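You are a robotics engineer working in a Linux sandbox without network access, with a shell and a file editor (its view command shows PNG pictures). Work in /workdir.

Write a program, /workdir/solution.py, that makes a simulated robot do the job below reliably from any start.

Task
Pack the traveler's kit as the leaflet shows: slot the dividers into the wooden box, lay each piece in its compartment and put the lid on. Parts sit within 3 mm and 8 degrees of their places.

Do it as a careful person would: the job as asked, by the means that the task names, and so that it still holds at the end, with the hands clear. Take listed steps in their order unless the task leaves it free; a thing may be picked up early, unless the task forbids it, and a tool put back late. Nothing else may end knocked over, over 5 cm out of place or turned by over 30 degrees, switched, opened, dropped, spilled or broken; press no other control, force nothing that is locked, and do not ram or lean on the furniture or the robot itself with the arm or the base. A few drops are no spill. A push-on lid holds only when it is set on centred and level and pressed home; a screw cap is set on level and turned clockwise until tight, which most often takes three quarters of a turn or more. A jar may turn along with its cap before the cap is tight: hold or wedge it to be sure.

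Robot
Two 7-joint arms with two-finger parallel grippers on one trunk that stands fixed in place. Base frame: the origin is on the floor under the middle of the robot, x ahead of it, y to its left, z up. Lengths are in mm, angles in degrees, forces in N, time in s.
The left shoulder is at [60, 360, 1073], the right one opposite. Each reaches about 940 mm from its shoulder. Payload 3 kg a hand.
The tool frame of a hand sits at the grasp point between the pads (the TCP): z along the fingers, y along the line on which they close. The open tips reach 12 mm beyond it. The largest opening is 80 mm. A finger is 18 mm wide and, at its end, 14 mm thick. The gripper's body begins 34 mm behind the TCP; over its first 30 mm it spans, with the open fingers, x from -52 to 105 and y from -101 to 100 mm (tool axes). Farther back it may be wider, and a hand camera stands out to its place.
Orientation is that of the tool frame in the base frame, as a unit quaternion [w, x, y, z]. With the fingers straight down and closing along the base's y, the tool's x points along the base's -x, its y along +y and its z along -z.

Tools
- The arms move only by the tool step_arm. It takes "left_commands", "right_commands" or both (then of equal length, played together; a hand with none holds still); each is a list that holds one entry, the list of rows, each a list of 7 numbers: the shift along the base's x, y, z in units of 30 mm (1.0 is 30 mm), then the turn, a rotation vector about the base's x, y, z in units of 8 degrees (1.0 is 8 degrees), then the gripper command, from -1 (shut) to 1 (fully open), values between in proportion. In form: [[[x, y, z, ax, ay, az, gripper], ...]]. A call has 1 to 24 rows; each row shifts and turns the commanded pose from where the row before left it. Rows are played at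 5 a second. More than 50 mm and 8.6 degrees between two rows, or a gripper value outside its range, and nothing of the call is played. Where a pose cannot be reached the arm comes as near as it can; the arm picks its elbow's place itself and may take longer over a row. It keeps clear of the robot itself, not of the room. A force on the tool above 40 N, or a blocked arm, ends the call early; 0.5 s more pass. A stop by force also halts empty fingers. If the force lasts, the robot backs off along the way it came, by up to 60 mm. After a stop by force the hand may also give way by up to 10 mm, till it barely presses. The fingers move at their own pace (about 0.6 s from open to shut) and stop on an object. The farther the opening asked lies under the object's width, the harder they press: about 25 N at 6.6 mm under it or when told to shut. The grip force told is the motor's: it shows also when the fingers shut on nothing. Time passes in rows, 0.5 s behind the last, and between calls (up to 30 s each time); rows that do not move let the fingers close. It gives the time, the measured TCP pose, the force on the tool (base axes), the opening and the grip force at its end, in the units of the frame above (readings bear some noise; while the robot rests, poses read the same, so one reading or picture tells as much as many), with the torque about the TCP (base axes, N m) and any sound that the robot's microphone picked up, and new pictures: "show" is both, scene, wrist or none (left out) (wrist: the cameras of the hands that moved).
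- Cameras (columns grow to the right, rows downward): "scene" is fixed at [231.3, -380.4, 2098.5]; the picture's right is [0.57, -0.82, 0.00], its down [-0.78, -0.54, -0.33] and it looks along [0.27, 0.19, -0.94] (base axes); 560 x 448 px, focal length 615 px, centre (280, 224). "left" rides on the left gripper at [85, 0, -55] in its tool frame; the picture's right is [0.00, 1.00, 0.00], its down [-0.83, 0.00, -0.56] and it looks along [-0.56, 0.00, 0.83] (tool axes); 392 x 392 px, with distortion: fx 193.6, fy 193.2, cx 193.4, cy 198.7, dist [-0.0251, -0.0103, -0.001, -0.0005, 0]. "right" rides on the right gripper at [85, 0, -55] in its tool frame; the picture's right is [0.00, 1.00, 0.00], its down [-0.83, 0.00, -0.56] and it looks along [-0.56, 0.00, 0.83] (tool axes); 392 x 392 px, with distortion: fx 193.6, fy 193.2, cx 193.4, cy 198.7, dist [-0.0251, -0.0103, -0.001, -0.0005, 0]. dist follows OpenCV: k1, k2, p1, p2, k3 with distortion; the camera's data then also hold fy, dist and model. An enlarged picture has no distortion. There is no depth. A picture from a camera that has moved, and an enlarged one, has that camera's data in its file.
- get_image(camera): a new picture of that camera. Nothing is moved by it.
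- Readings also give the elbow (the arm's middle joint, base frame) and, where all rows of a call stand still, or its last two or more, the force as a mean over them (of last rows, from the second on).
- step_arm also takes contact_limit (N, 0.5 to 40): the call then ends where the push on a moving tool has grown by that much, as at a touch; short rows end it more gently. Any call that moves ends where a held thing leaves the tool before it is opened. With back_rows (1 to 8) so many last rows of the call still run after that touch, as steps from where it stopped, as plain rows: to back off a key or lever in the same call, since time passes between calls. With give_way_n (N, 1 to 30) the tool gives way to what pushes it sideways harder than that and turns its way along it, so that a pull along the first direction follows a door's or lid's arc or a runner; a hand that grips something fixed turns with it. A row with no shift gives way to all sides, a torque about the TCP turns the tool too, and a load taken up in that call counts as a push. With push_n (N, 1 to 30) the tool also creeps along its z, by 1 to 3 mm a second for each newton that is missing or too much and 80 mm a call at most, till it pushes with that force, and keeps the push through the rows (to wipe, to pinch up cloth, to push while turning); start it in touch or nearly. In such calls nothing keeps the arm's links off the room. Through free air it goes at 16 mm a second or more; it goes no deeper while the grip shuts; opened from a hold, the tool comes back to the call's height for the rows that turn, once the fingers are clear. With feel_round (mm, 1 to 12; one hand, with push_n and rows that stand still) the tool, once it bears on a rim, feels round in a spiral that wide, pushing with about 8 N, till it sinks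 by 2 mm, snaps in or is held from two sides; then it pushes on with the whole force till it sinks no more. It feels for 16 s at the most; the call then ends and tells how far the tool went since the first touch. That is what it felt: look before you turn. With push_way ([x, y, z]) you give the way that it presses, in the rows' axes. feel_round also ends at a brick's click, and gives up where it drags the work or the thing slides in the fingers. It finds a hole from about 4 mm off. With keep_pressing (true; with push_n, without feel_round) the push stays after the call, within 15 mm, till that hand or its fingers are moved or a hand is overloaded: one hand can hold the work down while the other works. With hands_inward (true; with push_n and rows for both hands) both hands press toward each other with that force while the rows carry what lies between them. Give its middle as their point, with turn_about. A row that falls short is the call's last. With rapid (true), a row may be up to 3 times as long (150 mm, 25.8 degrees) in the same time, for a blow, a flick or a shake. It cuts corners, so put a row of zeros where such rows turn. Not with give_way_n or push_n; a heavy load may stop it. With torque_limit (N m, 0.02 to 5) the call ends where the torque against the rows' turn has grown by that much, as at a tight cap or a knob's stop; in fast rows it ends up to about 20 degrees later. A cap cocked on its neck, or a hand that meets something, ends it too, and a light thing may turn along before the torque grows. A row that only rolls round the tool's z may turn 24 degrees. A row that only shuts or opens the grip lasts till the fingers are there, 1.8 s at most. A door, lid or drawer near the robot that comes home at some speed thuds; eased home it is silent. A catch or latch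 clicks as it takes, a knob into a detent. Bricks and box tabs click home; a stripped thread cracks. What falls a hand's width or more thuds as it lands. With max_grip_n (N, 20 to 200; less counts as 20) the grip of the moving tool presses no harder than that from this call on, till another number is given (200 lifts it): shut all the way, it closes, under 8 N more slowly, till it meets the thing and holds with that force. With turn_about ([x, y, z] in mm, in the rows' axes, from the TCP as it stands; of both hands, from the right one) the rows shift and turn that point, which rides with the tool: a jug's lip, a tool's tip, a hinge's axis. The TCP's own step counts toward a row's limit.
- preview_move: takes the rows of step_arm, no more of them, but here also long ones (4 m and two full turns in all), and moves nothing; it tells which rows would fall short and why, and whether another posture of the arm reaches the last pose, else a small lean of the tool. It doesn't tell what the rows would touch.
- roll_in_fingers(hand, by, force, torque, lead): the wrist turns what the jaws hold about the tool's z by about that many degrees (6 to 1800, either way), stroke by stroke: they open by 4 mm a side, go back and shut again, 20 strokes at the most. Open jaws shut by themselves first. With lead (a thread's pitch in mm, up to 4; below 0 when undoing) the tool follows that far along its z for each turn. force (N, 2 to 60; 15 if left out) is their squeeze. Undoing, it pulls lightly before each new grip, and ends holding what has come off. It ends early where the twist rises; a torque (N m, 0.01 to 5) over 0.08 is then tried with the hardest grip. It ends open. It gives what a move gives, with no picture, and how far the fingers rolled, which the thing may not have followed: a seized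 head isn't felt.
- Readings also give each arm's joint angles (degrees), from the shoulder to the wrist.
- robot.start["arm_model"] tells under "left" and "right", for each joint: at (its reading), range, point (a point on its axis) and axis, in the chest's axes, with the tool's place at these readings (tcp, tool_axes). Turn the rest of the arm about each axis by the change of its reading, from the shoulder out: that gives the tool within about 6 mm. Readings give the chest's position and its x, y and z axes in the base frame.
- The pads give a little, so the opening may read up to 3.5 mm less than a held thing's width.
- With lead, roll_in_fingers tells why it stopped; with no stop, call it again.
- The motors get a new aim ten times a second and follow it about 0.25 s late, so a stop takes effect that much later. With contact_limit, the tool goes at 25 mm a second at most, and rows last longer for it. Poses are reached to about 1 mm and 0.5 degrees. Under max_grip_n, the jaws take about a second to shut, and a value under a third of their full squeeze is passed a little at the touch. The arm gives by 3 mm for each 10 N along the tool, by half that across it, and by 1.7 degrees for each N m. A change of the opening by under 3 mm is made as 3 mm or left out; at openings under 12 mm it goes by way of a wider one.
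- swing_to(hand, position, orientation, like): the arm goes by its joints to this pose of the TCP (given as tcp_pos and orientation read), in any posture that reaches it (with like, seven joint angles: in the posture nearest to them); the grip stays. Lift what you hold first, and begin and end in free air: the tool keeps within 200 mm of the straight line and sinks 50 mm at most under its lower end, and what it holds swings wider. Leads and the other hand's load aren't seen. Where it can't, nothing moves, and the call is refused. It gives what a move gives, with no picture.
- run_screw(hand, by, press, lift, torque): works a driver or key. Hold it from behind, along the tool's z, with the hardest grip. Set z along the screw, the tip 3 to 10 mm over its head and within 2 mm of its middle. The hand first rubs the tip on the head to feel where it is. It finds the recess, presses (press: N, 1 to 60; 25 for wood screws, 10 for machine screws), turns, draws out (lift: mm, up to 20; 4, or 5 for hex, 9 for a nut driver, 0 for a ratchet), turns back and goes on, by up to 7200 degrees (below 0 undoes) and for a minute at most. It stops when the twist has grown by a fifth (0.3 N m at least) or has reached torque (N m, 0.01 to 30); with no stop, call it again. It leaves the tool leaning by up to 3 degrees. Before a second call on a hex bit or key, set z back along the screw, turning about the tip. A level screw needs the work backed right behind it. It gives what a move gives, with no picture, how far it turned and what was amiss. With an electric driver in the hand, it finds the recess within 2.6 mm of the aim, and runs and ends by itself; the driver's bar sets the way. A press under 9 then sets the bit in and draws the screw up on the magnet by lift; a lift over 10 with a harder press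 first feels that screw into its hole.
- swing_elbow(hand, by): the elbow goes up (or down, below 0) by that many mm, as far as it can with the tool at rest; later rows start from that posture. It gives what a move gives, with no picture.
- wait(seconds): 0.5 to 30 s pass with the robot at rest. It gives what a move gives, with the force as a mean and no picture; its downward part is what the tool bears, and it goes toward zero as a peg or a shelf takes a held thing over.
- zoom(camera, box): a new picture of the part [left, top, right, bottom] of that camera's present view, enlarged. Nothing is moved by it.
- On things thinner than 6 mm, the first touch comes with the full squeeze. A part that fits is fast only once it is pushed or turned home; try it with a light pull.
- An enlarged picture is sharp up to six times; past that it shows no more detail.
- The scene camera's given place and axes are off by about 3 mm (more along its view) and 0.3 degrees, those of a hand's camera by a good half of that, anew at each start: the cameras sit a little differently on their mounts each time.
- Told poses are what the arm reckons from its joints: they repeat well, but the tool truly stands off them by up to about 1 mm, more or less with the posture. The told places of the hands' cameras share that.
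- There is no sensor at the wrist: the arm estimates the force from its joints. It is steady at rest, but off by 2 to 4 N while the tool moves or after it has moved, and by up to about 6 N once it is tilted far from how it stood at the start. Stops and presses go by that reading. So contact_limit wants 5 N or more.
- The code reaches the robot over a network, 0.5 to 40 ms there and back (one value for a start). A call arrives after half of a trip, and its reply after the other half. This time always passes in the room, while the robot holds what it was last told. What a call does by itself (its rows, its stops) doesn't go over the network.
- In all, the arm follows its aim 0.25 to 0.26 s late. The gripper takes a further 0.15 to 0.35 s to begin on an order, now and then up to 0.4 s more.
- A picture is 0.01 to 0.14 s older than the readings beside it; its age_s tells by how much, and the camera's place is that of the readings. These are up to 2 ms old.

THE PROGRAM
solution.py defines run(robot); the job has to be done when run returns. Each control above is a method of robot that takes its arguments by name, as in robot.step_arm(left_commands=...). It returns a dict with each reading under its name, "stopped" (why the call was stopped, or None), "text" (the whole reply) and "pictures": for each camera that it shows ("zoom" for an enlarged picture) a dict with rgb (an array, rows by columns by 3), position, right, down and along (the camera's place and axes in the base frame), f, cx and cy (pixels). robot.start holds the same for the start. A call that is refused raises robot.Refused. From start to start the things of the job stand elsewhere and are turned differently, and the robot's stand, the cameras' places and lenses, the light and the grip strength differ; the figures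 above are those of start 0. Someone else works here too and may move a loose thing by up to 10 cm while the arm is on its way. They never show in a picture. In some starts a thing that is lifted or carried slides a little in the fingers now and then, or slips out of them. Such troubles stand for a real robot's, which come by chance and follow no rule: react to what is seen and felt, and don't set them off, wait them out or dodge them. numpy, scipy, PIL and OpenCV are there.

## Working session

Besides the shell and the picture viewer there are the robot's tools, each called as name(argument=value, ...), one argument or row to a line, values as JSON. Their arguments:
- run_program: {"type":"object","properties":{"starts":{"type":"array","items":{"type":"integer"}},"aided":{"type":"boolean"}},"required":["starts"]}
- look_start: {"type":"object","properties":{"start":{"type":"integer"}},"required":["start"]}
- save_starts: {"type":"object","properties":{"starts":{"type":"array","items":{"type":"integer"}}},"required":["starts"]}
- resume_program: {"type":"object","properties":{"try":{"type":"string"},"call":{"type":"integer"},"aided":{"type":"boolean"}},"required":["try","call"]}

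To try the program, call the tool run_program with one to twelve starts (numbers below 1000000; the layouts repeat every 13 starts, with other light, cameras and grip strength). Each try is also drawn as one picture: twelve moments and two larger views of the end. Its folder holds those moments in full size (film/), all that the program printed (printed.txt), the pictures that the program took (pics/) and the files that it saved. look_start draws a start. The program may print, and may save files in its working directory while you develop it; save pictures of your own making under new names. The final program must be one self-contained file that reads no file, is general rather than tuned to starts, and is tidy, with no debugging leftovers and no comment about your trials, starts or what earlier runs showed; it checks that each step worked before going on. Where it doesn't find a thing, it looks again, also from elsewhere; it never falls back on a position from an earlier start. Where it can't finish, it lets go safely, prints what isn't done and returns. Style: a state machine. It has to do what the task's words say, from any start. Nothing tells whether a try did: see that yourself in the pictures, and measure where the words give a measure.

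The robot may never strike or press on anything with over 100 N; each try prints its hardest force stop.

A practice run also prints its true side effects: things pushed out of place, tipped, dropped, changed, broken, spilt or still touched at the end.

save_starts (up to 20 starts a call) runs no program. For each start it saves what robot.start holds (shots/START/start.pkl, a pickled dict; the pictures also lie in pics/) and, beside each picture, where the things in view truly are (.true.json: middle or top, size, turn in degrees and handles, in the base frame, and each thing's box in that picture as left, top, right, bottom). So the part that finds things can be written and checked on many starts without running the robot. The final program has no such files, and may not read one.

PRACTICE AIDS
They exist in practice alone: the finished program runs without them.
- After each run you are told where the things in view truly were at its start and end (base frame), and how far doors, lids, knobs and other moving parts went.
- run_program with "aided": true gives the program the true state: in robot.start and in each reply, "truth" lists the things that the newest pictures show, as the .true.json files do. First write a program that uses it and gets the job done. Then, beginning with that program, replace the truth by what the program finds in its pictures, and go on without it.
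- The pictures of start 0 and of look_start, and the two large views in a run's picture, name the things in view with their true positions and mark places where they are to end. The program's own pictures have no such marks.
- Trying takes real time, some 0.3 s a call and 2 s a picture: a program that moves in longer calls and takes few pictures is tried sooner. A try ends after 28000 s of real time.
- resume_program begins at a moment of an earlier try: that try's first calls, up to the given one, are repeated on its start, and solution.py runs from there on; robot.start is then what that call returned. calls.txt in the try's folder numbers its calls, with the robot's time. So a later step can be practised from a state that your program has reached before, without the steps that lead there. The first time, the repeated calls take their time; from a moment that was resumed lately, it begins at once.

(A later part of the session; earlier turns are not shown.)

run_program(
  starts=[0,1,2,3,4,5,6,7,8,9,10,11],
  aided=true,
)

```text
start 0: the program ran to its end; ended at 49 s after 45 calls; force stops 0; side effects: none; picture: runs/008_start0/film.png
truly, at the start (base frame, mm): keepsake box middle [772.0, -143.0, 760.0], turned -89.0 degrees; long divider middle [668.0, 153.0, 755.0], turned -99.0 degrees; short divider middle [601.0, 164.0, 755.0], turned -99.0 degrees; short divider middle [634.0, 158.0, 755.0], turned -99.0 degrees; bee seal tin middle [771.0, -343.0, 748.0], turned 51.0 degrees; tree seal tin middle [694.0, -400.0, 748.0], turned 107.0 degrees; teal washi tape middle [836.0, -382.0, 747.0], turned -91.0 degrees; postage stamp box middle [629.0, -236.0, 748.0], turned -45.0 degrees; pink ticket bundle middle [592.0, -390.0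, 748.0], turned 144.0 degrees; manila tag bundle middle [644.0, -482.0, 747.0], turned 40.0 degrees; red washi tape middle [806.0, -471.0, 747.0], turned -8.0 degrees; little brass key middle [615.0, -28.0, 753.0], turned -84.0 degrees; keepsake box lid middle [825.0, 128.0, 756.0], turned -89.0 degrees; divider rest middle [634.0, 158.0, 746.0], turned -99.0 degrees; key rest middle [613.0, -27.0, 745.0], turned -84.0 degrees; teal box left front ear middle [607.0, 387.0, 741.0], turned to -0.0 degrees (shut 90.0, open 0.0)
truly, at the end (base frame, mm): keepsake box middle [772.0, -143.0, 760.0], turned -89.0 degrees; long divider middle [668.0, 153.0, 755.0], turned -99.0 degrees; short divider middle [601.0, 164.0, 755.0], turned -99.0 degrees; short divider middle [634.0, 158.0, 755.0], turned -99.0 degrees; bee seal tin middle [771.0, -343.0, 748.0], turned 51.0 degrees; tree seal tin middle [694.0, -400.0, 748.0], turned 107.0 degrees; teal washi tape middle [836.0, -382.0, 747.0], turned -91.0 degrees; postage stamp box middle [629.0, -236.0, 748.0], turned -45.0 degrees; pink ticket bundle middle [592.0, -390.0, 748.0], turned 144.0 degrees; manila tag bundle middle [644.0, -482.0, 747.0], turned 40.0 degrees; red washi tape middle [806.0, -471.0, 747.0], turned -8.0 degrees; little brass key middle [615.0, -28.0, 753.0], turned -84.0 degrees; keepsake box lid middle [825.0, 128.0, 756.0], turned -89.0 degrees; divider rest middle [634.0, 158.0, 746.0], turned -99.0 degrees; key rest middle [613.0, -27.0, 745.0], turned -84.0 degrees; teal box inner wall middle [735.0, 327.0, 741.0], turned to -0.0 degrees (shut 90.0, open 0.0)
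truly, parts that move: teal box left front ear turns from 90 (shut) to 0 (open) degrees: -0 at the start, -0 to -0 on the way, -0 at the end; teal box left side turns from 90 (shut) to 0 (open) degrees: 0 at the start, 0 to 0 on the way, 0 at the end; teal box left back ear turns from 90 (shut) to 0 (open) degrees: 0 at the start, 0 to 0 on the way, 0 at the end; teal box inner wall turns from 90 (shut) to 0 (open) degrees: -0 at the start, -0 to -0 on the way, -0 at the end
742. -143.  900.] err [13.8 -0.5 -3.7] 63.97 [-27.9, 81.4, 84.2, 75.8, -80.1, 86.6, -208.8] [-0.2, -0.7, 0.9] t 28.0
go right [ 772. -143.  890.] err [-16.1  -0.3   5.6] 24.13 [-28.1, 85.8, 89.2, 75.7, -85.6, 90.3, -208.4] [-0.5, -1.5, 1.0] t 28.7
go right [ 700 -200  900] err [55.9 56.7 -4.2] 104.13 [-28.1, 85.8, 89.2, 75.7, -85.6, 90.3, -208.4] [-0.3, -1.1, 0.7] t 29.4
go right [663.8 126.3 815. ] err [ 0.7 -0.4 -1.5] 0.4 [7.1, 85.1, 72.7, 55.5, -75.6, 78.8, -20.9] [-0.4, -1.6, -0.4] t 34.8
STOP stopped in row 9 (right hand): the arm was blocked (forearm on something outside); the commanded pose is now the measured one
go right [ 771. -343.  815.] err [-46.8 204.2  -0.9] 34.55 [-29.5, 77.5, 71.1, 85.0, -75.6, 72.7, 16.6] [0.7, 0.0, 0.6] t 37.8
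STOP stopped in row 2 (right hand): the arm was blocked; the commanded pose is now the measured one
go right [ 694. -400.  815.] err [ 28.  262.5  -0.7] 34.55 [-29.5, 77.3, 71.0, 85.3, -75.3, 72.7, 16.8] [-0.7, -1.8, -0.5] t 38.6
STOP stopped in row 2 (right hand): the arm was blocked (forearm on something outside); the commanded pose is now the measured one
go right [ 836. -382.  815.] err [-111.4  241.7   -1.7] 33.83 [-29.4, 77.3, 70.7, 84.7, -74.9, 72.6, 17.0] [-1.1, -1.0, 0.7] t 39.4
STOP stopped in row 2 (right hand): the arm was blocked (forearm on something outside); the commanded pose is now the measured one
go right [ 629. -236.  815.] err [91.9 97.9 -3.3] 33.61 [-28.1, 73.6, 66.7, 85.6, -70.4, 69.3, 16.8] [-1.1, -0.7, -0.5] t 41.0
STOP stopped in row 2 (right hand): the arm was blocked (forearm on something outside); the commanded pose is now the measured one
go right [ 592. -390.  815.] err [126.8 250.8  -3.3] 33.36 [-28.5, 73.4, 66.6, 86.3, -70.3, 69.0, 17.1] [0.0, 0.5, 0.1] t 41.8
STOP stopped in row 2 (right hand): the arm was blocked; the commanded pose is now the measured one
go right [ 644. -400.  815.] err [ 73.7 261.6  -3.7] 33.36 [-28.5, 73.4, 66.6, 86.4, -70.2, 69.0, 17.3] [-0.4, -0.3, -0.3] t 42.5
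STOP stopped in row 2 (right hand): the arm was blocked (forearm on something outside); the commanded pose is now the measured one
go right [ 806. -400.  815.] err [-87.5 260.5  -3.7] 32.78 [-28.4, 73.3, 66.4, 86.2, -69.8, 69.0, 17.5] [-1.0, 0.8, -0.6] t 43.4
go right [615. -28. 815.] err [-0.5 -0.1 -0.6] 0.23 [-25.0, 73.0, 70.7, 99.2, -75.3, 69.2, -27.7] [0.0, -1.1, 1.0] t 45.7
go right [726.   64.9 850. ] err [ 0.4  0.1 -0.3] 0.34 [6.9, 78.9, 63.4, 48.4, -63.6, 78.2, 50.1] [-0.7, -1.4, 0.2] t 48.9

start 1: the program ran to its end; ended at 47 s after 45 calls; force stops 0; side effects: none; picture: runs/008_start1/film.png
truly, at the start (base frame, mm): keepsake box middle [795.0, -131.0, 760.0], turned -92.0 degrees; long divider middle [671.0, 136.0, 755.0], turned -79.0 degrees; short divider middle [605.0, 123.0, 755.0], turned -79.0 degrees; short divider middle [638.0, 130.0, 755.0], turned -79.0 degrees; bee seal tin middle [896.0, -335.0, 748.0], turned 111.0 degrees; tree seal tin middle [833.0, -459.0, 748.0], turned 161.0 degrees; teal washi tape middle [913.0, -122.0, 747.0], turned 162.0 degrees; postage stamp box middle [613.0, -37.0, 748.0], turned -133.0 degrees; pink ticket bundle middle [627.0, -424.0, 748.0], turned 36.0 degrees; manila tag bundle middle [781.0, -364.0, 747.0], turned -44.0 degrees; red washi tape middle [600.0, -257.0, 747.0], turned -128.0 degrees; little brass key middle [671.0, -240.0, 753.0], turned -73.0 degrees; keepsake box lid middle [824.0, 148.0, 756.0], turned -105.0 degrees; divider rest middle [638.0, 130.0, 746.0], turned -79.0 degrees; teal box inner wall middle [735.0, 327.0, 741.0], turned to -0.0 degrees (shut 90.0, open 0.0); key rest middle [670.0, -239.0, 745.0], turned -73.0 degrees
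truly, at the end (base frame, mm): keepsake box middle [795.0, -131.0, 760.0], turned -92.0 degrees; long divider middle [671.0, 136.0, 755.0], turned -79.0 degrees; short divider middle [605.0, 123.0, 755.0], turned -79.0 degrees; short divider middle [638.0, 130.0, 755.0], turned -79.0 degrees; bee seal tin middle [896.0, -335.0, 748.0], turned 111.0 degrees; tree seal tin middle [833.0, -459.0, 748.0], turned 161.0 degrees; teal washi tape middle [913.0, -122.0, 747.0], turned 162.0 degrees; postage stamp box middle [613.0, -37.0, 748.0], turned -133.0 degrees; pink ticket bundle middle [627.0, -424.0, 748.0], turned 36.0 degrees; manila tag bundle middle [781.0, -364.0, 747.0], turned -44.0 degrees; red washi tape middle [600.0, -257.0, 747.0], turned -128.0 degrees; little brass key middle [671.0, -240.0, 753.0], turned -73.0 degrees; keepsake box lid middle [824.0, 148.0, 756.0], turned -105.0 degrees; divider rest middle [638.0, 130.0, 746.0], turned -79.0 degrees; teal box inner wall middle [735.0, 327.0, 741.0], turned to -0.0 degrees (shut 90.0, open 0.0); teal box wall top middle [735.0, 357.0, 741.0], turned to -0.0 degrees (shut 90.0, open 0.0)
truly, parts that move: teal box inner wall turns from 90 (shut) to 0 (open) degrees: -0 at the start, -0 to -0 on the way, -0 at the end; teal box left front ear turns from 90 (shut) to 0 (open) degrees: -0 at the start, -0 to -0 on the way, -0 at the end; teal box left side turns from 90 (shut) to 0 (open) degrees: 0 at the start, 0 to 0 on the way, 0 at the end; teal box wall top turns from 90 (shut) to 0 (open) degrees: -0 at the start, -0 to -0 on the way, -0 at the end
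.8, 47.3, 20.0, 75.6, -17.2, 60.0, -63.3] [-1.0, -1.2, -1.5] t 20.0
go right [ 795. -131.  890.] err [ 0.1 -0.5  0.6] 0.43 [-1.8, 58.1, 32.5, 62.4, -29.8, 67.3, -151.0] [0.8, -0.7, -1.3] t 23.1
go right [ 765. -131.  900.] err [14.2 -0.8 -5. ] 66.99 [-21.9, 89.3, 93.3, 66.2, -90.8, 93.3, -208.7] [0.6, 0.2, -1.5] t 26.0
go right [ 795. -131.  890.] err [-15.9  -0.3   5. ] 27.09 [-21.7, 89.3, 93.2, 66.0, -90.7, 93.4, -208.6] [-0.4, -0.1, -1.6] t 26.7
go right [ 700 -200  900] err [79.  68.9 -5.1] 107.09 [-21.8, 89.3, 93.2, 66.0, -90.7, 93.4, -208.6] [-0.4, -0.2, -1.5] t 27.4
go right [676.2 109.5 815. ] err [0.  0.4 0. ] 0.17 [5.2, 86.1, 75.0, 55.8, -78.3, 80.1, -41.4] [1.2, 0.1, -1.9] t 32.1
go right [ 849.6 -336.4  815. ] err [-0.4  0.1  0.2] 0.26 [-23.9, 83.7, 66.6, 46.8, -69.0, 77.8, 19.2] [0.3, -0.1, -0.9] t 35.4
STOP stopped in row 2 (right hand): the arm was blocked (forearm on something outside); the commanded pose is now the measured one
go right [ 833. -400.  815.] err [11.4 43.   0. ] 0.89 [-27.5, 82.9, 66.9, 50.9, -70.1, 77.2, 19.1] [-0.8, -0.7, -1.8] t 36.4
go right [ 820.9 -147.7  815. ] err [ 0.4 -3.2  0.5] 0.43 [-10.5, 83.1, 65.6, 47.7, -68.2, 77.0, 33.8] [0.9, 0.2, -1.7] t 38.1
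go right [613. -37. 815.] err [-0.3  0.9  0.4] 0.26 [-26.3, 72.1, 70.5, 100.7, -74.8, 68.4, 68.5] [3.1, -0.7, -2.0] t 39.8
STOP stopped in row 3 (right hand): the arm was blocked (forearm on something outside); the commanded pose is now the measured one
go right [ 627. -400.  815.] err [-14.  336.2   1.4] 0.58 [-28.5, 66.1, 66.7, 104.3, -70.0, 63.1, 65.4] [0.4, 0.4, -0.7] t 41.6
STOP stopped in row 2 (right hand): the arm was blocked (forearm on something outside); the commanded pose is now the measured one
go right [ 781. -364.  815.] err [-159.8  287.2    2. ] 1.06 [-29.7, 65.8, 66.4, 104.1, -69.6, 62.8, 63.3] [1.6, -1.1, -1.1] t 42.5
STOP stopped in row 2 (right hand): the arm was blocked (forearm on something outside); the commanded pose is now the measured one
go right [ 600. -257.  815.] err [ 19.3 181.7   2.4] 1.2 [-28.6, 63.5, 64.5, 104.5, -67.3, 60.8, 62.7] [0.2, 0.0, -2.0] t 44.0
STOP stopped in row 2 (right hand): the arm was blocked (forearm on something outside); the commanded pose is now the measured one
go right [ 671. -240.  815.] err [-50.  159.    2.7] 101.38 [-29.4, 63.6, 64.8, 104.8, -67.5, 60.9, 57.8] [-0.9, -0.6, -2.1] t 44.9
go right [717.8  77.4 850. ] err [-0.6 -0.3 -0.4] 0.43 [8.8, 78.0, 61.0, 48.0, -61.0, 78.1, 50.3] [0.0, 0.0, -1.1] t 46.6

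start 2: the program ran to its end; ended at 45 s after 45 calls; force stops 0; side effects: none; picture: runs/008_start2/film.png
truly, at the start (base frame, mm): keepsake box middle [824.0, -139.0, 760.0], turned -89.0 degrees; long divider middle [657.0, 49.0, 755.0], turned -89.0 degrees; short divider middle [589.0, 48.0, 755.0], turned -89.0 degrees; short divider middle [623.0, 49.0, 755.0], turned -89.0 degrees; bee seal tin middle [709.0, -136.0, 748.0], turned -69.0 degrees; tree seal tin middle [594.0, -492.0, 748.0], turned -32.0 degrees; teal washi tape middle [810.0, -453.0, 747.0], turned 35.0 degrees; postage stamp box middle [596.0, -247.0, 748.0], turned 171.0 degrees; pink ticket bundle middle [643.0, -368.0, 748.0], turned -115.0 degrees; manila tag bundle middle [781.0, -342.0, 747.0], turned -58.0 degrees; red washi tape middle [852.0, -318.0, 747.0], turned -6.0 degrees; little brass key middle [587.0, -153.0, 753.0], turned -98.0 degrees; keepsake box lid middle [786.0, 132.0, 756.0], turned -102.0 degrees; key rest middle [586.0, -152.0, 745.0], turned -98.0 degrees; divider rest middle [623.0, 49.0, 746.0], turned -89.0 degrees
truly, at the end (base frame, mm): keepsake box middle [824.0, -139.0, 760.0], turned -89.0 degrees; long divider middle [657.0, 49.0, 755.0], turned -89.0 degrees; short divider middle [589.0, 48.0, 755.0], turned -89.0 degrees; short divider middle [623.0, 49.0, 755.0], turned -89.0 degrees; bee seal tin middle [709.0, -136.0, 748.0], turned -69.0 degrees; tree seal tin middle [594.0, -492.0, 748.0], turned -32.0 degrees; teal washi tape middle [810.0, -453.0, 747.0], turned 35.0 degrees; postage stamp box middle [596.0, -247.0, 748.0], turned 171.0 degrees; pink ticket bundle middle [643.0, -368.0, 748.0], turned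 -115.0 degrees; manila tag bundle middle [781.0, -342.0, 747.0], turned -58.0 degrees; red washi tape middle [852.0, -318.0, 747.0], turned -6.0 degrees; little brass key middle [587.0, -153.0, 753.0], turned -98.0 degrees; keepsake box lid middle [786.0, 132.0, 756.0], turned -102.0 degrees; divider rest middle [623.0, 49.0, 746.0], turned -89.0 degrees; teal box inner wall middle [735.0, 327.0, 741.0], turned to -0.0 degrees (shut 90.0, open 0.0); key rest middle [586.0, -152.0, 745.0], turned -98.0 degrees
truly, parts that move: teal box left front ear turns from 90 (shut) to 0 (open) degrees: -0 at the start, -0 to -0 on the way, -0 at the end; teal box left side turns from 90 (shut) to 0 (open) degrees: 0 at the start, 0 to 0 on the way, 0 at the end; teal box left back ear turns from 90 (shut) to 0 (open) degrees: 0 at the start, 0 to 0 on the way, 0 at the end; teal box inner wall turns from 90 (shut) to 0 (open) degrees: -0 at the start, -0 to -0 on the way, -0 at the end
2.  -1.6  4.7] 30.94 [-18.7, 90.1, 94.7, 59.2, -92.5, 94.0, -208.7] [1.3, 0.1, 1.4] t 26.6
go right [ 700 -200  900] err [98.1 59.4 -4.9] 110.94 [-18.6, 90.0, 94.6, 59.1, -92.5, 94.0, -208.7] [1.2, 0.4, 1.9] t 27.3
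go right [657.5  22.  815. ] err [-0.4  0.9  1.4] 0.26 [-15.2, 83.9, 77.4, 81.8, -82.2, 78.7, -25.8] [-0.4, -0.9, 1.8] t 32.2
STOP stopped in row 13 (right hand): the arm was blocked (forearm on something outside); the commanded pose is now the measured one
go right [ 709. -136.  815.] err [-6.  17.7 -1.5] 7.81 [-30.7, 80.7, 74.9, 88.4, -79.6, 75.2, 47.2] [0.0, 0.7, 1.1] t 35.4
STOP stopped in row 2 (right hand): the arm was blocked (forearm on something outside); the commanded pose is now the measured one
go right [ 594. -400.  815.] err [105.1 284.8  -2.5] 8.28 [-30.8, 80.6, 74.9, 89.0, -79.5, 75.0, 47.2] [1.2, -0.2, 1.7] t 36.2
STOP stopped in row 2 (right hand): the arm was blocked (forearm on something outside); the commanded pose is now the measured one
go right [ 810. -400.  815.] err [-111.9  285.6   -3.3] 8.63 [-30.7, 80.6, 74.7, 89.1, -79.3, 74.9, 46.9] [0.4, -0.5, 1.7] t 37.0
STOP stopped in row 2 (right hand): the arm was blocked (forearm on something outside); the commanded pose is now the measured one
go right [ 596. -247.  815.] err [ 98.2 147.3  -4. ] 8.98 [-29.0, 80.5, 74.4, 88.4, -78.9, 74.7, 47.6] [-0.1, -1.0, 2.0] t 38.6
STOP stopped in row 2 (right hand): the arm was blocked (forearm on something outside); the commanded pose is now the measured one
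go right [ 643. -368.  815.] err [ 47.1 260.3  -3.9] 9.0 [-30.4, 78.9, 73.3, 90.4, -77.6, 73.2, 47.4] [-0.6, -2.9, 1.7] t 39.9
STOP stopped in row 2 (right hand): the arm was blocked; the commanded pose is now the measured one
go right [ 781. -342.  815.] err [-90.  233.1  -4.3] 9.1 [-30.3, 78.4, 72.8, 90.4, -77.2, 72.9, 47.2] [-0.3, 1.8, 1.0] t 40.7
STOP stopped in row 2 (right hand): the arm was blocked (forearm on something outside); the commanded pose is now the measured one
go right [ 848.9 -318.2  815. ] err [-152.4  204.1   -3.6] 9.35 [-28.9, 74.4, 68.7, 89.6, -72.1, 69.4, 45.0] [0.6, 0.3, 0.4] t 42.4
STOP stopped in row 2 (right hand): the arm was blocked (forearm on something outside); the commanded pose is now the measured one
go right [ 587. -153.  815.] err [106.   39.   -2.9] 70.3 [-29.4, 74.2, 68.8, 90.6, -72.2, 69.2, 43.1] [1.8, 1.6, 0.9] t 43.3
go right [714.   83.2 850. ] err [-0.3  0.  -0.7] 0.28 [7.9, 79.9, 65.6, 48.5, -65.8, 79.1, 52.1] [0.2, -1.3, 0.0] t 45.1

start 3: the program ran to its end; ended at 46 s after 45 calls; force stops 0; side effects: none; picture: runs/008_start3/film.png
truly, at the start (base frame, mm): keepsake box middle [775.0, -130.0, 760.0], turned -90.0 degrees; long divider middle [667.0, 100.0, 755.0], turned -83.0 degrees; short divider middle [600.0, 92.0, 755.0], turned -83.0 degrees; short divider middle [634.0, 96.0, 755.0], turned -83.0 degrees; bee seal tin middle [902.0, -206.0, 748.0], turned -170.0 degrees; tree seal tin middle [643.0, -263.0, 748.0], turned -152.0 degrees; teal washi tape middle [916.0, -462.0, 747.0], turned -75.0 degrees; postage stamp box middle [790.0, -375.0, 748.0], turned -126.0 degrees; pink ticket bundle middle [647.0, -409.0, 748.0], turned -55.0 degrees; manila tag bundle middle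 [857.0, -303.0, 747.0], turned 94.0 degrees; red washi tape middle [778.0, -442.0, 747.0], turned 156.0 degrees; little brass key middle [605.0, -123.0, 753.0], turned -56.0 degrees; keepsake box lid middle [799.0, 139.0, 756.0], turned -89.0 degrees; divider rest middle [634.0, 96.0, 746.0], turned -83.0 degrees; key rest middle [604.0, -123.0, 745.0], turned -56.0 degrees
truly, at the end (base frame, mm): keepsake box middle [775.0, -130.0, 760.0], turned -90.0 degrees; long divider middle [667.0, 100.0, 755.0], turned -83.0 degrees; short divider middle [600.0, 92.0, 755.0], turned -83.0 degrees; short divider middle [634.0, 96.0, 755.0], turned -83.0 degrees; bee seal tin middle [902.0, -206.0, 748.0], turned -170.0 degrees; tree seal tin middle [643.0, -263.0, 748.0], turned -152.0 degrees; teal washi tape middle [916.0, -462.0, 747.0], turned -75.0 degrees; postage stamp box middle [790.0, -375.0, 748.0], turned -126.0 degrees; pink ticket bundle middle [647.0, -409.0, 748.0], turned -55.0 degrees; manila tag bundle middle [857.0, -303.0, 747.0], turned 94.0 degrees; red washi tape middle [778.0, -442.0, 747.0], turned 156.0 degrees; little brass key middle [605.0, -123.0, 753.0], turned -56.0 degrees; keepsake box lid middle [799.0, 139.0, 756.0], turned -89.0 degrees; divider rest middle [634.0, 96.0, 746.0], turned -83.0 degrees; key rest middle [604.0, -123.0, 745.0], turned -56.0 degrees; teal box inner wall middle [735.0, 327.0, 741.0], turned to -0.0 degrees (shut 90.0, open 0.0)
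truly, parts that move: teal box left front ear turns from 90 (shut) to 0 (open) degrees: -0 at the start, -0 to -0 on the way, -0 at the end; teal box left side turns from 90 (shut) to 0 (open) degrees: 0 at the start, 0 to 0 on the way, 0 at the end; teal box left back ear turns from 90 (shut) to 0 (open) degrees: 0 at the start, 0 to 0 on the way, 0 at the end; teal box inner wall turns from 90 (shut) to 0 (open) degrees: -0 at the start, -0 to -0 on the way, -0 at the end
 70.4, -32.4, 64.8, -148.2] [-0.8, 1.5, -0.5] t 22.5
go right [ 745. -130.  900.] err [13.7 -0.4 -4.7] 63.81 [-25.5, 80.3, 82.4, 73.8, -78.7, 85.4, -209.0] [-1.0, 0.0, 0.1] t 25.4
go right [ 775. -130.  890.] err [-16.6  -0.1   5.2] 23.97 [-25.8, 83.7, 86.5, 73.6, -83.1, 88.4, -208.5] [0.3, 0.1, -1.2] t 26.1
go right [ 700 -200  900] err [58.  69.3 -5.2] 103.4 [-26.0, 90.0, 93.9, 73.9, -91.2, 93.7, -208.8] [-0.9, -0.5, -1.2] t 26.8
go right [670.3  73.2 815. ] err [ 0.2 -0.1  0.8] 0.38 [-3.9, 84.7, 75.7, 67.7, -79.3, 79.2, -34.8] [-0.5, -0.4, -0.7] t 31.7
go right [ 837.1 -217.9  815. ] err [-0.4  0.2 -0.8] 0.26 [-15.7, 84.8, 69.0, 46.9, -71.4, 78.5, 28.1] [-1.7, -0.2, -0.4] t 34.8
STOP stopped in row 3 (right hand): the arm was blocked (forearm on something outside); the commanded pose is now the measured one
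go right [ 643. -263.  815.] err [148.1  50.3   1.2] 0.73 [-27.7, 80.3, 70.3, 69.9, -74.3, 75.2, 38.2] [-0.9, 1.2, 1.6] t 36.7
STOP stopped in row 3 (right hand): the arm was blocked (forearm on something outside); the commanded pose is now the measured one
go right [ 849.1 -396.9  815. ] err [-48.9 159.3   2. ] 0.79 [-28.7, 80.2, 69.6, 68.4, -73.4, 75.1, 35.3] [-2.2, 1.5, -2.1] t 37.6
STOP stopped in row 2 (right hand): the arm was blocked (forearm on something outside); the commanded pose is now the measured one
go right [ 790. -375.  815.] err [  8.8 138.4   1.1] 0.84 [-28.6, 80.2, 69.5, 68.5, -73.3, 75.0, 35.3] [-1.7, 0.7, -1.9] t 38.4
STOP stopped in row 2 (right hand): the arm was blocked (forearm on something outside); the commanded pose is now the measured one
go right [ 647. -400.  815.] err [151.  164.7   0.9] 0.84 [-28.7, 80.1, 69.5, 68.7, -73.3, 75.0, 35.4] [-1.2, 0.3, -1.5] t 39.1
go right [ 848.  -303.6  815. ] err [ 0.5 -0.9  0. ] 0.34 [-21.1, 84.3, 67.4, 45.7, -69.6, 78.4, 21.0] [-0.4, 1.2, -2.9] t 40.4
STOP stopped in row 3 (right hand): the arm was blocked (forearm on something outside); the commanded pose is now the measured one
go right [ 778. -400.  815.] err [54.2 97.9 -1.7] 0.93 [-27.0, 82.4, 68.2, 56.7, -71.6, 76.5, 25.2] [0.3, 0.7, -3.0] t 42.4
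STOP stopped in row 2 (right hand): the arm was blocked (forearm on something outside); the commanded pose is now the measured one
go right [ 605. -123.  815.] err [ 221.7 -172.9   -1. ] 119.3 [-28.1, 81.7, 68.2, 59.6, -71.8, 75.9, 23.1] [-1.1, -1.4, -2.2] t 43.3
go right [714.7  82.1 850. ] err [-0.7  0.  -1.1] 0.43 [7.6, 80.7, 67.4, 48.2, -67.5, 80.0, 52.1] [-3.1, -0.3, -0.9] t 46.2

start 4: the program ran to its end; ended at 50 s after 45 calls; force stops 0; side effects: none; picture: runs/008_start4/film.png
truly, at the start (base frame, mm): keepsake box middle [740.0, -222.0, 760.0], turned -91.0 degrees; long divider middle [683.0, 70.0, 755.0], turned -88.0 degrees; short divider middle [615.0, 68.0, 755.0], turned -88.0 degrees; short divider middle [649.0, 69.0, 755.0], turned -88.0 degrees; bee seal tin middle [881.0, -251.0, 748.0], turned 26.0 degrees; tree seal tin middle [606.0, -402.0, 748.0], turned -94.0 degrees; teal washi tape middle [809.0, -517.0, 747.0], turned 174.0 degrees; postage stamp box middle [644.0, -583.0, 748.0], turned 174.0 degrees; pink ticket bundle middle [856.0, -423.0, 748.0], turned 136.0 degrees; manila tag bundle middle [683.0, -411.0, 747.0], turned 3.0 degrees; red washi tape middle [780.0, -452.0, 747.0], turned 159.0 degrees; little brass key middle [609.0, -237.0, 753.0], turned -112.0 degrees; keepsake box lid middle [823.0, 61.0, 756.0], turned -94.0 degrees; divider rest middle [649.0, 69.0, 746.0], turned -88.0 degrees; key rest middle [609.0, -235.0, 745.0], turned -112.0 degrees; teal box inner wall middle [735.0, 227.0, 741.0], turned to -0.0 degrees (shut 90.0, open 0.0)
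truly, at the end (base frame, mm): keepsake box middle [740.0, -222.0, 760.0], turned -91.0 degrees; long divider middle [683.0, 70.0, 755.0], turned -88.0 degrees; short divider middle [615.0, 68.0, 755.0], turned -88.0 degrees; short divider middle [649.0, 69.0, 755.0], turned -88.0 degrees; bee seal tin middle [881.0, -251.0, 748.0], turned 26.0 degrees; tree seal tin middle [606.0, -402.0, 748.0], turned -94.0 degrees; teal washi tape middle [809.0, -517.0, 747.0], turned 174.0 degrees; postage stamp box middle [644.0, -583.0, 748.0], turned 174.0 degrees; pink ticket bundle middle [856.0, -423.0, 748.0], turned 136.0 degrees; manila tag bundle middle [683.0, -411.0, 747.0], turned 3.0 degrees; red washi tape middle [780.0, -452.0, 747.0], turned 159.0 degrees; little brass key middle [609.0, -237.0, 753.0], turned -112.0 degrees; keepsake box lid middle [823.0, 61.0, 756.0], turned -94.0 degrees; divider rest middle [649.0, 69.0, 746.0], turned -88.0 degrees; teal box inner wall middle [735.0, 227.0, 741.0], turned to -0.0 degrees (shut 90.0, open 0.0); teal box wall top middle [735.0, 257.0, 741.0], turned to -0.0 degrees (shut 90.0, open 0.0)
truly, parts that move: teal box inner wall turns from 90 (shut) to 0 (open) degrees: -0 at the start, -0 to -0 on the way, -0 at the end; teal box left side turns from 90 (shut) to 0 (open) degrees: 0 at the start, 0 to 0 on the way, 0 at the end; teal box left back ear turns from 90 (shut) to 0 (open) degrees: 0 at the start, 0 to 0 on the way, 0 at the end; teal box wall top turns from 90 (shut) to 0 (open) degrees: -0 at the start, -0 to -0 on the way, -0 at the end
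right [ 710. -222.  900.] err [-0.6  0.7 -0.5] 0.6 [-3.3, 32.5, 17.4, 100.3, -12.4, 48.9, -25.8] [1.3, 0.8, -1.0] t 17.7
go right [ 740. -222.  890.] err [ 0.5 -0.6  0.2] 0.77 [-8.1, 40.0, 23.8, 90.9, -19.2, 53.7, -67.3] [0.7, -0.7, -0.5] t 19.4
go right [ 710. -222.  900.] err [-0.4 -1.2 -1.1] 0.64 [-10.1, 33.7, 25.0, 100.5, -18.2, 49.3, -66.4] [2.3, 1.5, -1.7] t 20.1
go right [ 740. -222.  890.] err [0.  0.8 0.4] 0.54 [-19.2, 44.7, 38.5, 90.3, -31.7, 56.7, -151.2] [1.4, -0.6, -0.9] t 23.2
go right [ 710. -222.  900.] err [13.4  0.6 -4.7] 63.33 [-43.2, 84.7, 89.2, 91.0, -84.4, 89.1, -209.0] [1.2, 0.5, -1.1] t 26.0
go right [ 740. -222.  890.] err [-17.1   1.    5.8] 23.4 [-43.1, 90.2, 93.8, 91.0, -89.9, 94.0, -208.7] [-0.2, 1.2, -0.1] t 26.9
go right [ 700 -200  900] err [ 23.  -21.   -4.2] 103.4 [-43.1, 90.2, 93.8, 91.0, -89.9, 94.0, -208.7] [-0.3, 1.1, -0.4] t 27.6
go right [683.9  43.  815. ] err [-0.2 -0.3 -0.8] 0.39 [-7.7, 82.7, 73.4, 70.7, -77.1, 76.8, -31.3] [1.0, 0.1, -0.7] t 32.5
go right [ 843.1 -256.   815. ] err [ 0.1 -0.2  0.4] 0.53 [-17.8, 84.1, 67.4, 46.2, -69.6, 78.3, 24.5] [-0.2, -0.3, -1.2] t 35.7
STOP stopped in row 5 (right hand): the arm was blocked (forearm on something outside); the commanded pose is now the measured one
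go right [ 606. -400.  815.] err [114.8  76.7  -0.9] 0.95 [-49.0, 69.5, 66.4, 96.1, -70.7, 65.5, 38.0] [2.1, 0.4, -1.0] t 38.1
go right [ 809. -400.  815.] err [-0.5  0.3 -0.3] 0.53 [-39.6, 77.0, 64.4, 68.2, -67.0, 72.0, 21.7] [0.6, 0.0, -0.5] t 39.2
STOP stopped in row 3 (right hand): the arm was blocked (forearm on something outside); the commanded pose is now the measured one
go right [ 644. -400.  815.] err [115.5   1.7  -1. ] 0.47 [-46.8, 68.2, 60.4, 85.7, -63.7, 64.5, 26.8] [1.2, -1.0, -1.1] t 41.1
go right [ 849.  -399.6  815. ] err [-0.4  0.9 -0.2] 0.23 [-26.6, 79.4, 56.8, 47.8, -58.6, 74.0, 13.5] [-0.9, -1.2, -0.4] t 42.3
STOP stopped in row 5 (right hand): the arm was blocked; the commanded pose is now the measured one
go right [ 683. -400.  815.] err [64.   3.9 -1.5] 0.57 [-46.6, 63.8, 56.7, 89.8, -60.0, 60.4, 27.3] [1.4, 0.8, -0.3] t 44.5
go right [ 780. -400.  815.] err [ 0.4 -0.7  0.8] 0.16 [-41.4, 67.3, 55.6, 79.1, -57.8, 64.0, 23.0] [1.3, -0.9, -0.9] t 45.2
go right [ 609. -237.  815.] err [-0.4  0.7 -1.2] 0.53 [-51.8, 59.7, 66.9, 118.8, -71.0, 57.0, -13.1] [1.4, 0.0, -1.2] t 47.8
go right [751.7  21.7 850. ] err [ 0.   0.9 -0.2] 0.6 [5.5, 75.2, 54.5, 48.7, -54.0, 75.3, 44.9] [0.7, 0.2, -0.8] t 50.4

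start 5: the program ran to its end; ended at 45 s after 45 calls; force stops 0; side effects: pressed on panel door with the arm or base; picture: runs/008_start5/film.png
truly, at the start (base frame, mm): keepsake box middle [750.0, -150.0, 760.0], turned -93.0 degrees; long divider middle [688.0, 114.0, 755.0], turned -78.0 degrees; short divider middle [621.0, 100.0, 755.0], turned -78.0 degrees; short divider middle [654.0, 107.0, 755.0], turned -78.0 degrees; bee seal tin middle [882.0, -303.0, 748.0], turned -91.0 degrees; tree seal tin middle [715.0, -486.0, 748.0], turned -117.0 degrees; teal washi tape middle [647.0, -407.0, 747.0], turned -81.0 degrees; postage stamp box middle [867.0, -479.0, 748.0], turned 154.0 degrees; pink ticket bundle middle [629.0, -330.0, 748.0], turned 179.0 degrees; manila tag bundle middle [741.0, -406.0, 747.0], turned 152.0 degrees; red washi tape middle [727.0, -328.0, 747.0], turned 53.0 degrees; little brass key middle [593.0, -64.0, 753.0], turned -63.0 degrees; keepsake box lid middle [820.0, 151.0, 756.0], turned -90.0 degrees; teal box left back ear middle [607.0, 590.0, 741.0], turned to 0.0 degrees (shut 90.0, open 0.0); teal box left side middle [606.0, 489.0, 741.0], turned to 0.0 degrees (shut 90.0, open 0.0); teal box left lid wing middle [616.0, 693.0, 741.0], turned to 0.0 degrees (shut 90.0, open 0.0)
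truly, at the end (base frame, mm): keepsake box middle [750.0, -150.0, 760.0], turned -93.0 degrees; long divider middle [688.0, 114.0, 755.0], turned -78.0 degrees; short divider middle [621.0, 100.0, 755.0], turned -78.0 degrees; short divider middle [654.0, 107.0, 755.0], turned -78.0 degrees; bee seal tin middle [882.0, -303.0, 748.0], turned -91.0 degrees; tree seal tin middle [715.0, -486.0, 748.0], turned -117.0 degrees; teal washi tape middle [647.0, -407.0, 747.0], turned -81.0 degrees; postage stamp box middle [867.0, -479.0, 748.0], turned 154.0 degrees; pink ticket bundle middle [629.0, -330.0, 748.0], turned 179.0 degrees; manila tag bundle middle [741.0, -406.0, 747.0], turned 152.0 degrees; red washi tape middle [727.0, -328.0, 747.0], turned 53.0 degrees; little brass key middle [593.0, -64.0, 753.0], turned -63.0 degrees; keepsake box lid middle [820.0, 151.0, 756.0], turned -90.0 degrees; divider rest middle [654.0, 107.0, 746.0], turned -78.0 degrees; key rest middle [591.0, -63.0, 745.0], turned -63.0 degrees; teal box inner wall middle [735.0, 327.0, 741.0], turned to -0.0 degrees (shut 90.0, open 0.0)
truly, parts that move: teal box left back ear turns from 90 (shut) to 0 (open) degrees: 0 at the start, 0 to 0 on the way, 0 at the end; teal box left side turns from 90 (shut) to 0 (open) degrees: 0 at the start, 0 to 0 on the way, 0 at the end; teal box left lid wing turns from 90 (shut) to 0 (open) degrees: 0 at the start, 0 to 0 on the way, 0 at the end; teal box left front ear turns from 90 (shut) to 0 (open) degrees: -0 at the start, -0 to -0 on the way, -0 at the end; teal box inner wall turns from 90 (shut) to 0 (open) degrees: -0 at the start, -0 to -0 on the way, -0 at the end
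83.0, -85.2, 90.1, -209.0] [-0.1, -1.6, -1.1] t 25.4
go right [ 750. -150.  890.] err [-17.4  -0.1   5.4] 20.71 [-32.7, 85.3, 89.2, 83.1, -85.1, 90.1, -208.9] [0.9, -1.4, -2.7] t 26.1
go right [ 700 -200  900] err [32.7 49.9 -4.5] 100.71 [-32.7, 85.3, 89.2, 83.1, -85.1, 90.1, -208.9] [1.0, -1.5, -2.6] t 26.9
go right [693.6  87.6 815. ] err [-0.  -0.3  0.7] 0.41 [3.3, 84.7, 72.6, 56.0, -75.8, 78.7, -44.4] [-1.4, -2.1, -0.6] t 31.6
go right [ 848.1 -305.4  815. ] err [-0.9  0.7 -0.5] 0.28 [-22.2, 84.0, 67.5, 47.6, -69.9, 77.7, 21.8] [-0.1, 0.1, -1.4] t 35.0
STOP stopped in row 3 (right hand): the arm was blocked (forearm on something outside); the commanded pose is now the measured one
go right [ 715. -400.  815.] err [112.1 107.1  -1. ] 2.12 [-28.0, 82.1, 68.9, 59.5, -72.3, 75.9, 25.8] [-0.3, -2.4, -1.7] t 36.5
STOP stopped in row 2 (right hand): the arm was blocked; the commanded pose is now the measured one
go right [ 647. -400.  815.] err [ 1.777e+02  1.118e+02 -1.000e-01] 2.16 [-28.2, 81.6, 68.7, 60.6, -72.3, 75.7, 26.6] [-0.1, -1.9, -0.1] t 37.3
STOP stopped in row 2 (right hand): the arm was blocked (forearm on something outside); the commanded pose is now the measured one
go right [ 849.  -399.1  815. ] err [-20.  101.4   0.6] 2.71 [-28.1, 81.7, 68.3, 59.2, -71.7, 75.6, 24.7] [-0.2, -0.2, -1.5] t 38.3
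STOP stopped in row 2 (right hand): the arm was blocked (forearm on something outside); the commanded pose is now the measured one
go right [ 629. -330.  815.] err [199.4  33.7   0.3] 2.8 [-28.1, 81.7, 68.3, 59.3, -71.7, 75.6, 24.7] [-1.5, -1.9, -1.8] t 39.0
STOP stopped in row 2 (right hand): the arm was blocked (forearm on something outside); the commanded pose is now the measured one
go right [ 741. -400.  815.] err [8.670e+01 1.051e+02 1.000e-01] 2.9 [-28.1, 81.6, 68.2, 59.6, -71.6, 75.5, 24.7] [0.6, -1.0, -0.1] t 39.8
STOP stopped in row 2 (right hand): the arm was blocked (forearm on something outside); the commanded pose is now the measured one
go right [ 727. -328.  815.] err [98.5 49.4 -1.7] 3.24 [-26.9, 81.5, 67.8, 59.8, -71.3, 75.2, 25.8] [0.5, -1.9, -0.5] t 41.4
STOP stopped in row 2 (right hand): the arm was blocked (forearm on something outside); the commanded pose is now the measured one
go right [593. -64. 815.] err [ 224.1 -206.5   -2.4] 109.66 [-28.1, 80.8, 67.9, 63.2, -71.5, 74.7, 23.5] [-0.1, -1.9, -0.8] t 42.4
go right [715.6  80.8 850. ] err [-0.5 -1.  -1.5] 0.36 [7.6, 80.9, 67.7, 47.9, -68.0, 80.3, 51.8] [-0.6, -2.3, 0.0] t 44.9

start 6: the program ran to its end; ended at 48 s after 45 calls; force stops 0; side effects: none; picture: runs/008_start6/film.png
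truly, at the start (base frame, mm): keepsake box middle [779.0, -116.0, 760.0], turned -89.0 degrees; long divider middle [649.0, 148.0, 755.0], turned -95.0 degrees; short divider middle [581.0, 153.0, 755.0], turned -95.0 degrees; short divider middle [615.0, 150.0, 755.0], turned -95.0 degrees; bee seal tin middle [877.0, -448.0, 748.0], turned -18.0 degrees; tree seal tin middle [652.0, -458.0, 748.0], turned 31.0 degrees; teal washi tape middle [839.0, -312.0, 747.0], turned 142.0 degrees; postage stamp box middle [589.0, -70.0, 748.0], turned 90.0 degrees; pink ticket bundle middle [564.0, -194.0, 748.0], turned -109.0 degrees; manila tag bundle middle [763.0, -392.0, 747.0], turned 30.0 degrees; red washi tape middle [911.0, -113.0, 747.0], turned 125.0 degrees; little brass key middle [643.0, -159.0, 753.0], turned -80.0 degrees; keepsake box lid middle [805.0, 152.0, 756.0], turned -77.0 degrees; divider rest middle [615.0, 150.0, 746.0], turned -95.0 degrees; key rest middle [641.0, -158.0, 745.0], turned -80.0 degrees; teal box inner wall middle [735.0, 327.0, 741.0], turned to -0.0 degrees (shut 90.0, open 0.0)
truly, at the end (base frame, mm): keepsake box middle [779.0, -116.0, 760.0], turned -89.0 degrees; long divider middle [649.0, 148.0, 755.0], turned -95.0 degrees; short divider middle [581.0, 153.0, 755.0], turned -95.0 degrees; short divider middle [615.0, 150.0, 755.0], turned -95.0 degrees; bee seal tin middle [877.0, -448.0, 748.0], turned -18.0 degrees; tree seal tin middle [652.0, -458.0, 748.0], turned 31.0 degrees; teal washi tape middle [839.0, -312.0, 747.0], turned 142.0 degrees; postage stamp box middle [589.0, -70.0, 748.0], turned 90.0 degrees; pink ticket bundle middle [564.0, -194.0, 748.0], turned -109.0 degrees; manila tag bundle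 middle [763.0, -392.0, 747.0], turned 30.0 degrees; red washi tape middle [911.0, -113.0, 747.0], turned 125.0 degrees; little brass key middle [643.0, -159.0, 753.0], turned -80.0 degrees; keepsake box lid middle [805.0, 152.0, 756.0], turned -77.0 degrees; divider rest middle [615.0, 150.0, 746.0], turned -95.0 degrees; teal box inner wall middle [735.0, 327.0, 741.0], turned to -0.0 degrees (shut 90.0, open 0.0); key rest middle [641.0, -158.0, 745.0], turned -80.0 degrees
truly, parts that move: teal box inner wall turns from 90 (shut) to 0 (open) degrees: -0 at the start, -0 to -0 on the way, -0 at the end; teal box left front ear turns from 90 (shut) to 0 (open) degrees: -0 at the start, -0 to -0 on the way, -0 at the end; teal box left side turns from 90 (shut) to 0 (open) degrees: 0 at the start, 0 to 0 on the way, 0 at the end; teal box wall top turns from 90 (shut) to 0 (open) degrees: -0 at the start, -0 to -0 on the way, -0 at the end
82.1, 70.4, -78.3, 85.9, -208.6] [0.8, 1.3, 0.5] t 26.9
go right [ 779. -116.  890.] err [-15.4   0.1   6. ] 24.22 [-22.7, 83.9, 86.5, 70.0, -83.1, 88.9, -208.7] [1.7, 0.8, 1.3] t 27.6
go right [ 700 -200  900] err [63.  84.2 -4. ] 104.22 [-22.8, 89.6, 93.7, 70.1, -90.8, 93.6, -208.5] [1.5, 0.9, 0.8] t 28.4
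go right [646.6 121.1 815. ] err [-1.  -0.5 -0.2] 0.06 [2.3, 84.5, 74.6, 64.5, -78.2, 78.7, -20.2] [-0.2, 0.8, 1.6] t 33.5
STOP stopped in row 10 (right hand): the arm was blocked (forearm on something outside); the commanded pose is now the measured one
go right [ 849.1 -398.6  815. ] err [-82.3 213.2   1.2] 35.17 [-29.5, 80.3, 72.0, 76.2, -75.6, 74.8, 8.1] [0.6, 0.7, 0.3] t 36.0
STOP stopped in row 2 (right hand): the arm was blocked (forearm on something outside); the commanded pose is now the measured one
go right [ 652. -400.  815.] err [111.2 218.3  -0.4] 35.17 [-29.6, 80.3, 71.9, 76.8, -75.5, 74.7, 8.5] [1.6, 0.7, 0.2] t 36.8
STOP stopped in row 3 (right hand): the arm was blocked (forearm on something outside); the commanded pose is now the measured one
go right [ 839. -312.  815.] err [-6.410e+01  1.263e+02 -1.000e-01] 30.13 [-27.7, 80.2, 70.8, 73.2, -73.9, 74.6, 11.5] [0.2, 0.8, -0.2] t 38.6
STOP stopped in row 2 (right hand): the arm was blocked (forearm on something outside); the commanded pose is now the measured one
go right [589. -70. 815.] err [ 167.5 -103.2   -0.8] 27.19 [-29.2, 78.8, 70.5, 78.3, -73.9, 73.2, 17.6] [-0.8, 1.5, 0.3] t 39.5
STOP stopped in row 2 (right hand): the arm was blocked (forearm on something outside); the commanded pose is now the measured one
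go right [ 564. -194.  815.] err [191.1  22.6  -1.4] 27.19 [-29.2, 78.7, 70.4, 78.7, -74.0, 73.1, 17.9] [0.6, 0.9, 0.7] t 40.3
STOP stopped in row 2 (right hand): the arm was blocked (forearm on something outside); the commanded pose is now the measured one
go right [ 763. -392.  815.] err [ -9.8 222.4  -2.3] 27.3 [-29.2, 78.6, 70.3, 79.0, -73.9, 73.0, 18.1] [0.4, 0.6, 0.3] t 41.1
go right [ 818.7 -139.8  815. ] err [-0.3  0.6  0.6] 0.43 [-10.0, 83.4, 66.4, 47.8, -68.8, 77.1, 34.0] [0.5, 2.3, 0.3] t 42.6
STOP stopped in row 9 (right hand): the arm was blocked (forearm on something outside); the commanded pose is now the measured one
go right [ 643. -159.  815.] err [90.5 10.3 -0.4] 51.23 [-28.2, 74.2, 66.8, 83.6, -70.6, 69.6, -0.1] [0.9, 0.3, 1.6] t 45.6
go right [711.1  87.4 850. ] err [-0.5  0.2  0.3] 0.23 [8.7, 78.8, 63.5, 48.7, -63.6, 78.4, 52.2] [1.0, 1.7, 1.2] t 47.7

start 7: the program ran to its end; ended at 48 s after 45 calls; force stops 0; side effects: none; picture: runs/008_start7/film.png
truly, at the start (base frame, mm): keepsake box middle [782.0, -127.0, 760.0], turned -89.0 degrees; long divider middle [643.0, 134.0, 755.0], turned -95.0 degrees; short divider middle [575.0, 140.0, 755.0], turned -95.0 degrees; short divider middle [609.0, 137.0, 755.0], turned -95.0 degrees; bee seal tin middle [587.0, -448.0, 748.0], turned 6.0 degrees; tree seal tin middle [695.0, -289.0, 748.0], turned 170.0 degrees; teal washi tape middle [873.0, -305.0, 747.0], turned 47.0 degrees; postage stamp box middle [664.0, -152.0, 748.0], turned 18.0 degrees; pink ticket bundle middle [615.0, -364.0, 748.0], turned 23.0 degrees; manila tag bundle middle [720.0, -385.0, 747.0], turned -167.0 degrees; red washi tape middle [933.0, -458.0, 747.0], turned -34.0 degrees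; little brass key middle [598.0, -66.0, 753.0], turned -65.0 degrees; keepsake box lid middle [792.0, 138.0, 756.0], turned -83.0 degrees; divider rest middle [609.0, 137.0, 746.0], turned -95.0 degrees; teal box inner wall middle [735.0, 327.0, 741.0], turned to -0.0 degrees (shut 90.0, open 0.0); teal box wall top middle [735.0, 357.0, 741.0], turned to -0.0 degrees (shut 90.0, open 0.0)
truly, at the end (base frame, mm): keepsake box middle [782.0, -127.0, 760.0], turned -89.0 degrees; long divider middle [643.0, 134.0, 755.0], turned -95.0 degrees; short divider middle [575.0, 140.0, 755.0], turned -95.0 degrees; short divider middle [609.0, 137.0, 755.0], turned -95.0 degrees; bee seal tin middle [587.0, -448.0, 748.0], turned 6.0 degrees; tree seal tin middle [695.0, -289.0, 748.0], turned 170.0 degrees; teal washi tape middle [873.0, -305.0, 747.0], turned 47.0 degrees; postage stamp box middle [664.0, -152.0, 748.0], turned 18.0 degrees; pink ticket bundle middle [615.0, -364.0, 748.0], turned 23.0 degrees; manila tag bundle middle [720.0, -385.0, 747.0], turned -167.0 degrees; red washi tape middle [933.0, -458.0, 747.0], turned -34.0 degrees; little brass key middle [598.0, -66.0, 753.0], turned -65.0 degrees; keepsake box lid middle [792.0, 138.0, 756.0], turned -83.0 degrees; divider rest middle [609.0, 137.0, 746.0], turned -95.0 degrees; key rest middle [597.0, -65.0, 745.0], turned -65.0 degrees; teal box inner wall middle [735.0, 327.0, 741.0], turned to -0.0 degrees (shut 90.0, open 0.0)
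truly, parts that move: teal box inner wall turns from 90 (shut) to 0 (open) degrees: -0 at the start, -0 to -0 on the way, -0 at the end; teal box wall top turns from 90 (shut) to 0 (open) degrees: -0 at the start, -0 to -0 on the way, -0 at the end; teal box left front ear turns from 90 (shut) to 0 (open) degrees: -0 at the start, -0 to -0 on the way, -0 at the end; teal box left side turns from 90 (shut) to 0 (open) degrees: 0 at the start, 0 to 0 on the way, 0 at the end; teal box front wall turns from 90 (shut) to 0 (open) degrees: -0 at the start, -0 to -0 on the way, -0 at the end; teal box left back ear turns from 90 (shut) to 0 (open) degrees: 0 at the start, 0 to 0 on the way, 0 at the end
, -208.9] [2.7, 0.8, 2.9] t 29.4
go right [ 700 -200  900] err [66.1 73.  -5.1] 104.54 [-23.8, 84.1, 86.7, 70.5, -83.8, 89.1, -208.9] [2.7, 0.8, 2.7] t 30.2
go right [640.6 107.1 815. ] err [-0.7 -0.  -0.6] 0.46 [-0.9, 83.0, 73.7, 69.5, -77.6, 77.7, -18.6] [1.8, -1.5, 1.2] t 35.3
STOP stopped in row 6 (right hand): the arm was blocked (forearm on something outside); the commanded pose is now the measured one
go right [ 587. -400.  815.] err [ 3.380e+01  3.393e+02 -3.000e-01] 56.31 [-31.2, 77.3, 74.8, 101.8, -80.4, 72.6, 11.2] [1.4, 1.2, 2.3] t 37.0
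STOP stopped in row 2 (right hand): the arm was blocked (forearm on something outside); the commanded pose is now the measured one
go right [ 695. -289.  815.] err [-76.  228.7  -1.5] 55.69 [-29.8, 72.6, 71.2, 102.3, -75.9, 68.5, 11.2] [2.3, 0.9, 1.8] t 38.6
STOP stopped in row 3 (right hand): the arm was blocked (forearm on something outside); the commanded pose is now the measured one
go right [ 848.2 -306.7  815. ] err [-211.4  231.4   -1.4] 50.93 [-28.4, 68.3, 66.7, 100.3, -70.3, 64.6, 11.8] [1.6, 0.7, 2.4] t 40.4
STOP stopped in row 3 (right hand): the arm was blocked (forearm on something outside); the commanded pose is now the measured one
go right [ 664. -152.  815.] err [-23.6  66.7  -1.2] 43.8 [-29.2, 67.4, 66.1, 100.6, -69.5, 63.7, 17.8] [1.8, 0.9, 0.5] t 41.4
STOP stopped in row 2 (right hand): the arm was blocked (forearm on something outside); the commanded pose is now the measured one
go right [ 615. -364.  815.] err [ 24.1 279.1  -1.4] 43.58 [-29.2, 67.3, 66.0, 100.8, -69.4, 63.7, 18.2] [1.2, 1.8, 2.4] t 42.2
STOP stopped in row 2 (right hand): the arm was blocked (forearm on something outside); the commanded pose is now the measured one
go right [ 720. -385.  815.] err [-82.1 300.7  -1.5] 43.44 [-29.2, 67.2, 65.9, 101.0, -69.2, 63.5, 18.3] [1.0, 0.7, 2.3] t 43.0
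STOP stopped in row 2 (right hand): the arm was blocked (forearm on something outside); the commanded pose is now the measured one
go right [ 849.2 -396.2  815. ] err [-208.8  310.    -2.1] 42.93 [-29.2, 67.1, 65.7, 100.6, -68.9, 63.5, 18.4] [0.7, 2.0, 1.9] t 43.9
STOP stopped in row 5 (right hand): the arm was blocked (forearm on something outside); the commanded pose is now the measured one
go right [598. -66. 815.] err [ 31.1 -13.3   0.2] 52.58 [-27.3, 62.6, 62.6, 102.8, -65.3, 59.9, -0.4] [-0.4, 0.1, 0.3] t 46.1
go right [713.2  84.4 850. ] err [-1.2  0.   0.3] 0.36 [10.9, 73.9, 52.6, 50.0, -52.6, 74.3, 50.5] [0.5, -1.0, 2.6] t 48.4

start 8: the program ran to its end; ended at 45 s after 45 calls; force stops 0; side effects: none; picture: runs/008_start8/film.png
truly, at the start (base frame, mm): keepsake box middle [813.0, -147.0, 760.0], turned -80.0 degrees; long divider middle [665.0, 130.0, 755.0], turned -90.0 degrees; short divider middle [597.0, 129.0, 755.0], turned -90.0 degrees; short divider middle [631.0, 129.0, 755.0], turned -90.0 degrees; bee seal tin middle [715.0, -478.0, 748.0], turned -172.0 degrees; tree seal tin middle [795.0, -369.0, 748.0], turned 5.0 degrees; teal washi tape middle [791.0, -434.0, 747.0], turned -143.0 degrees; postage stamp box middle [655.0, -57.0, 748.0], turned 104.0 degrees; pink ticket bundle middle [605.0, -291.0, 748.0], turned -173.0 degrees; manila tag bundle middle [930.0, -338.0, 747.0], turned 133.0 degrees; red washi tape middle [855.0, -444.0, 747.0], turned 23.0 degrees; little brass key middle [618.0, -169.0, 753.0], turned -98.0 degrees; keepsake box lid middle [805.0, 127.0, 756.0], turned -94.0 degrees; divider rest middle [631.0, 129.0, 746.0], turned -90.0 degrees; key rest middle [617.0, -168.0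, 745.0], turned -98.0 degrees
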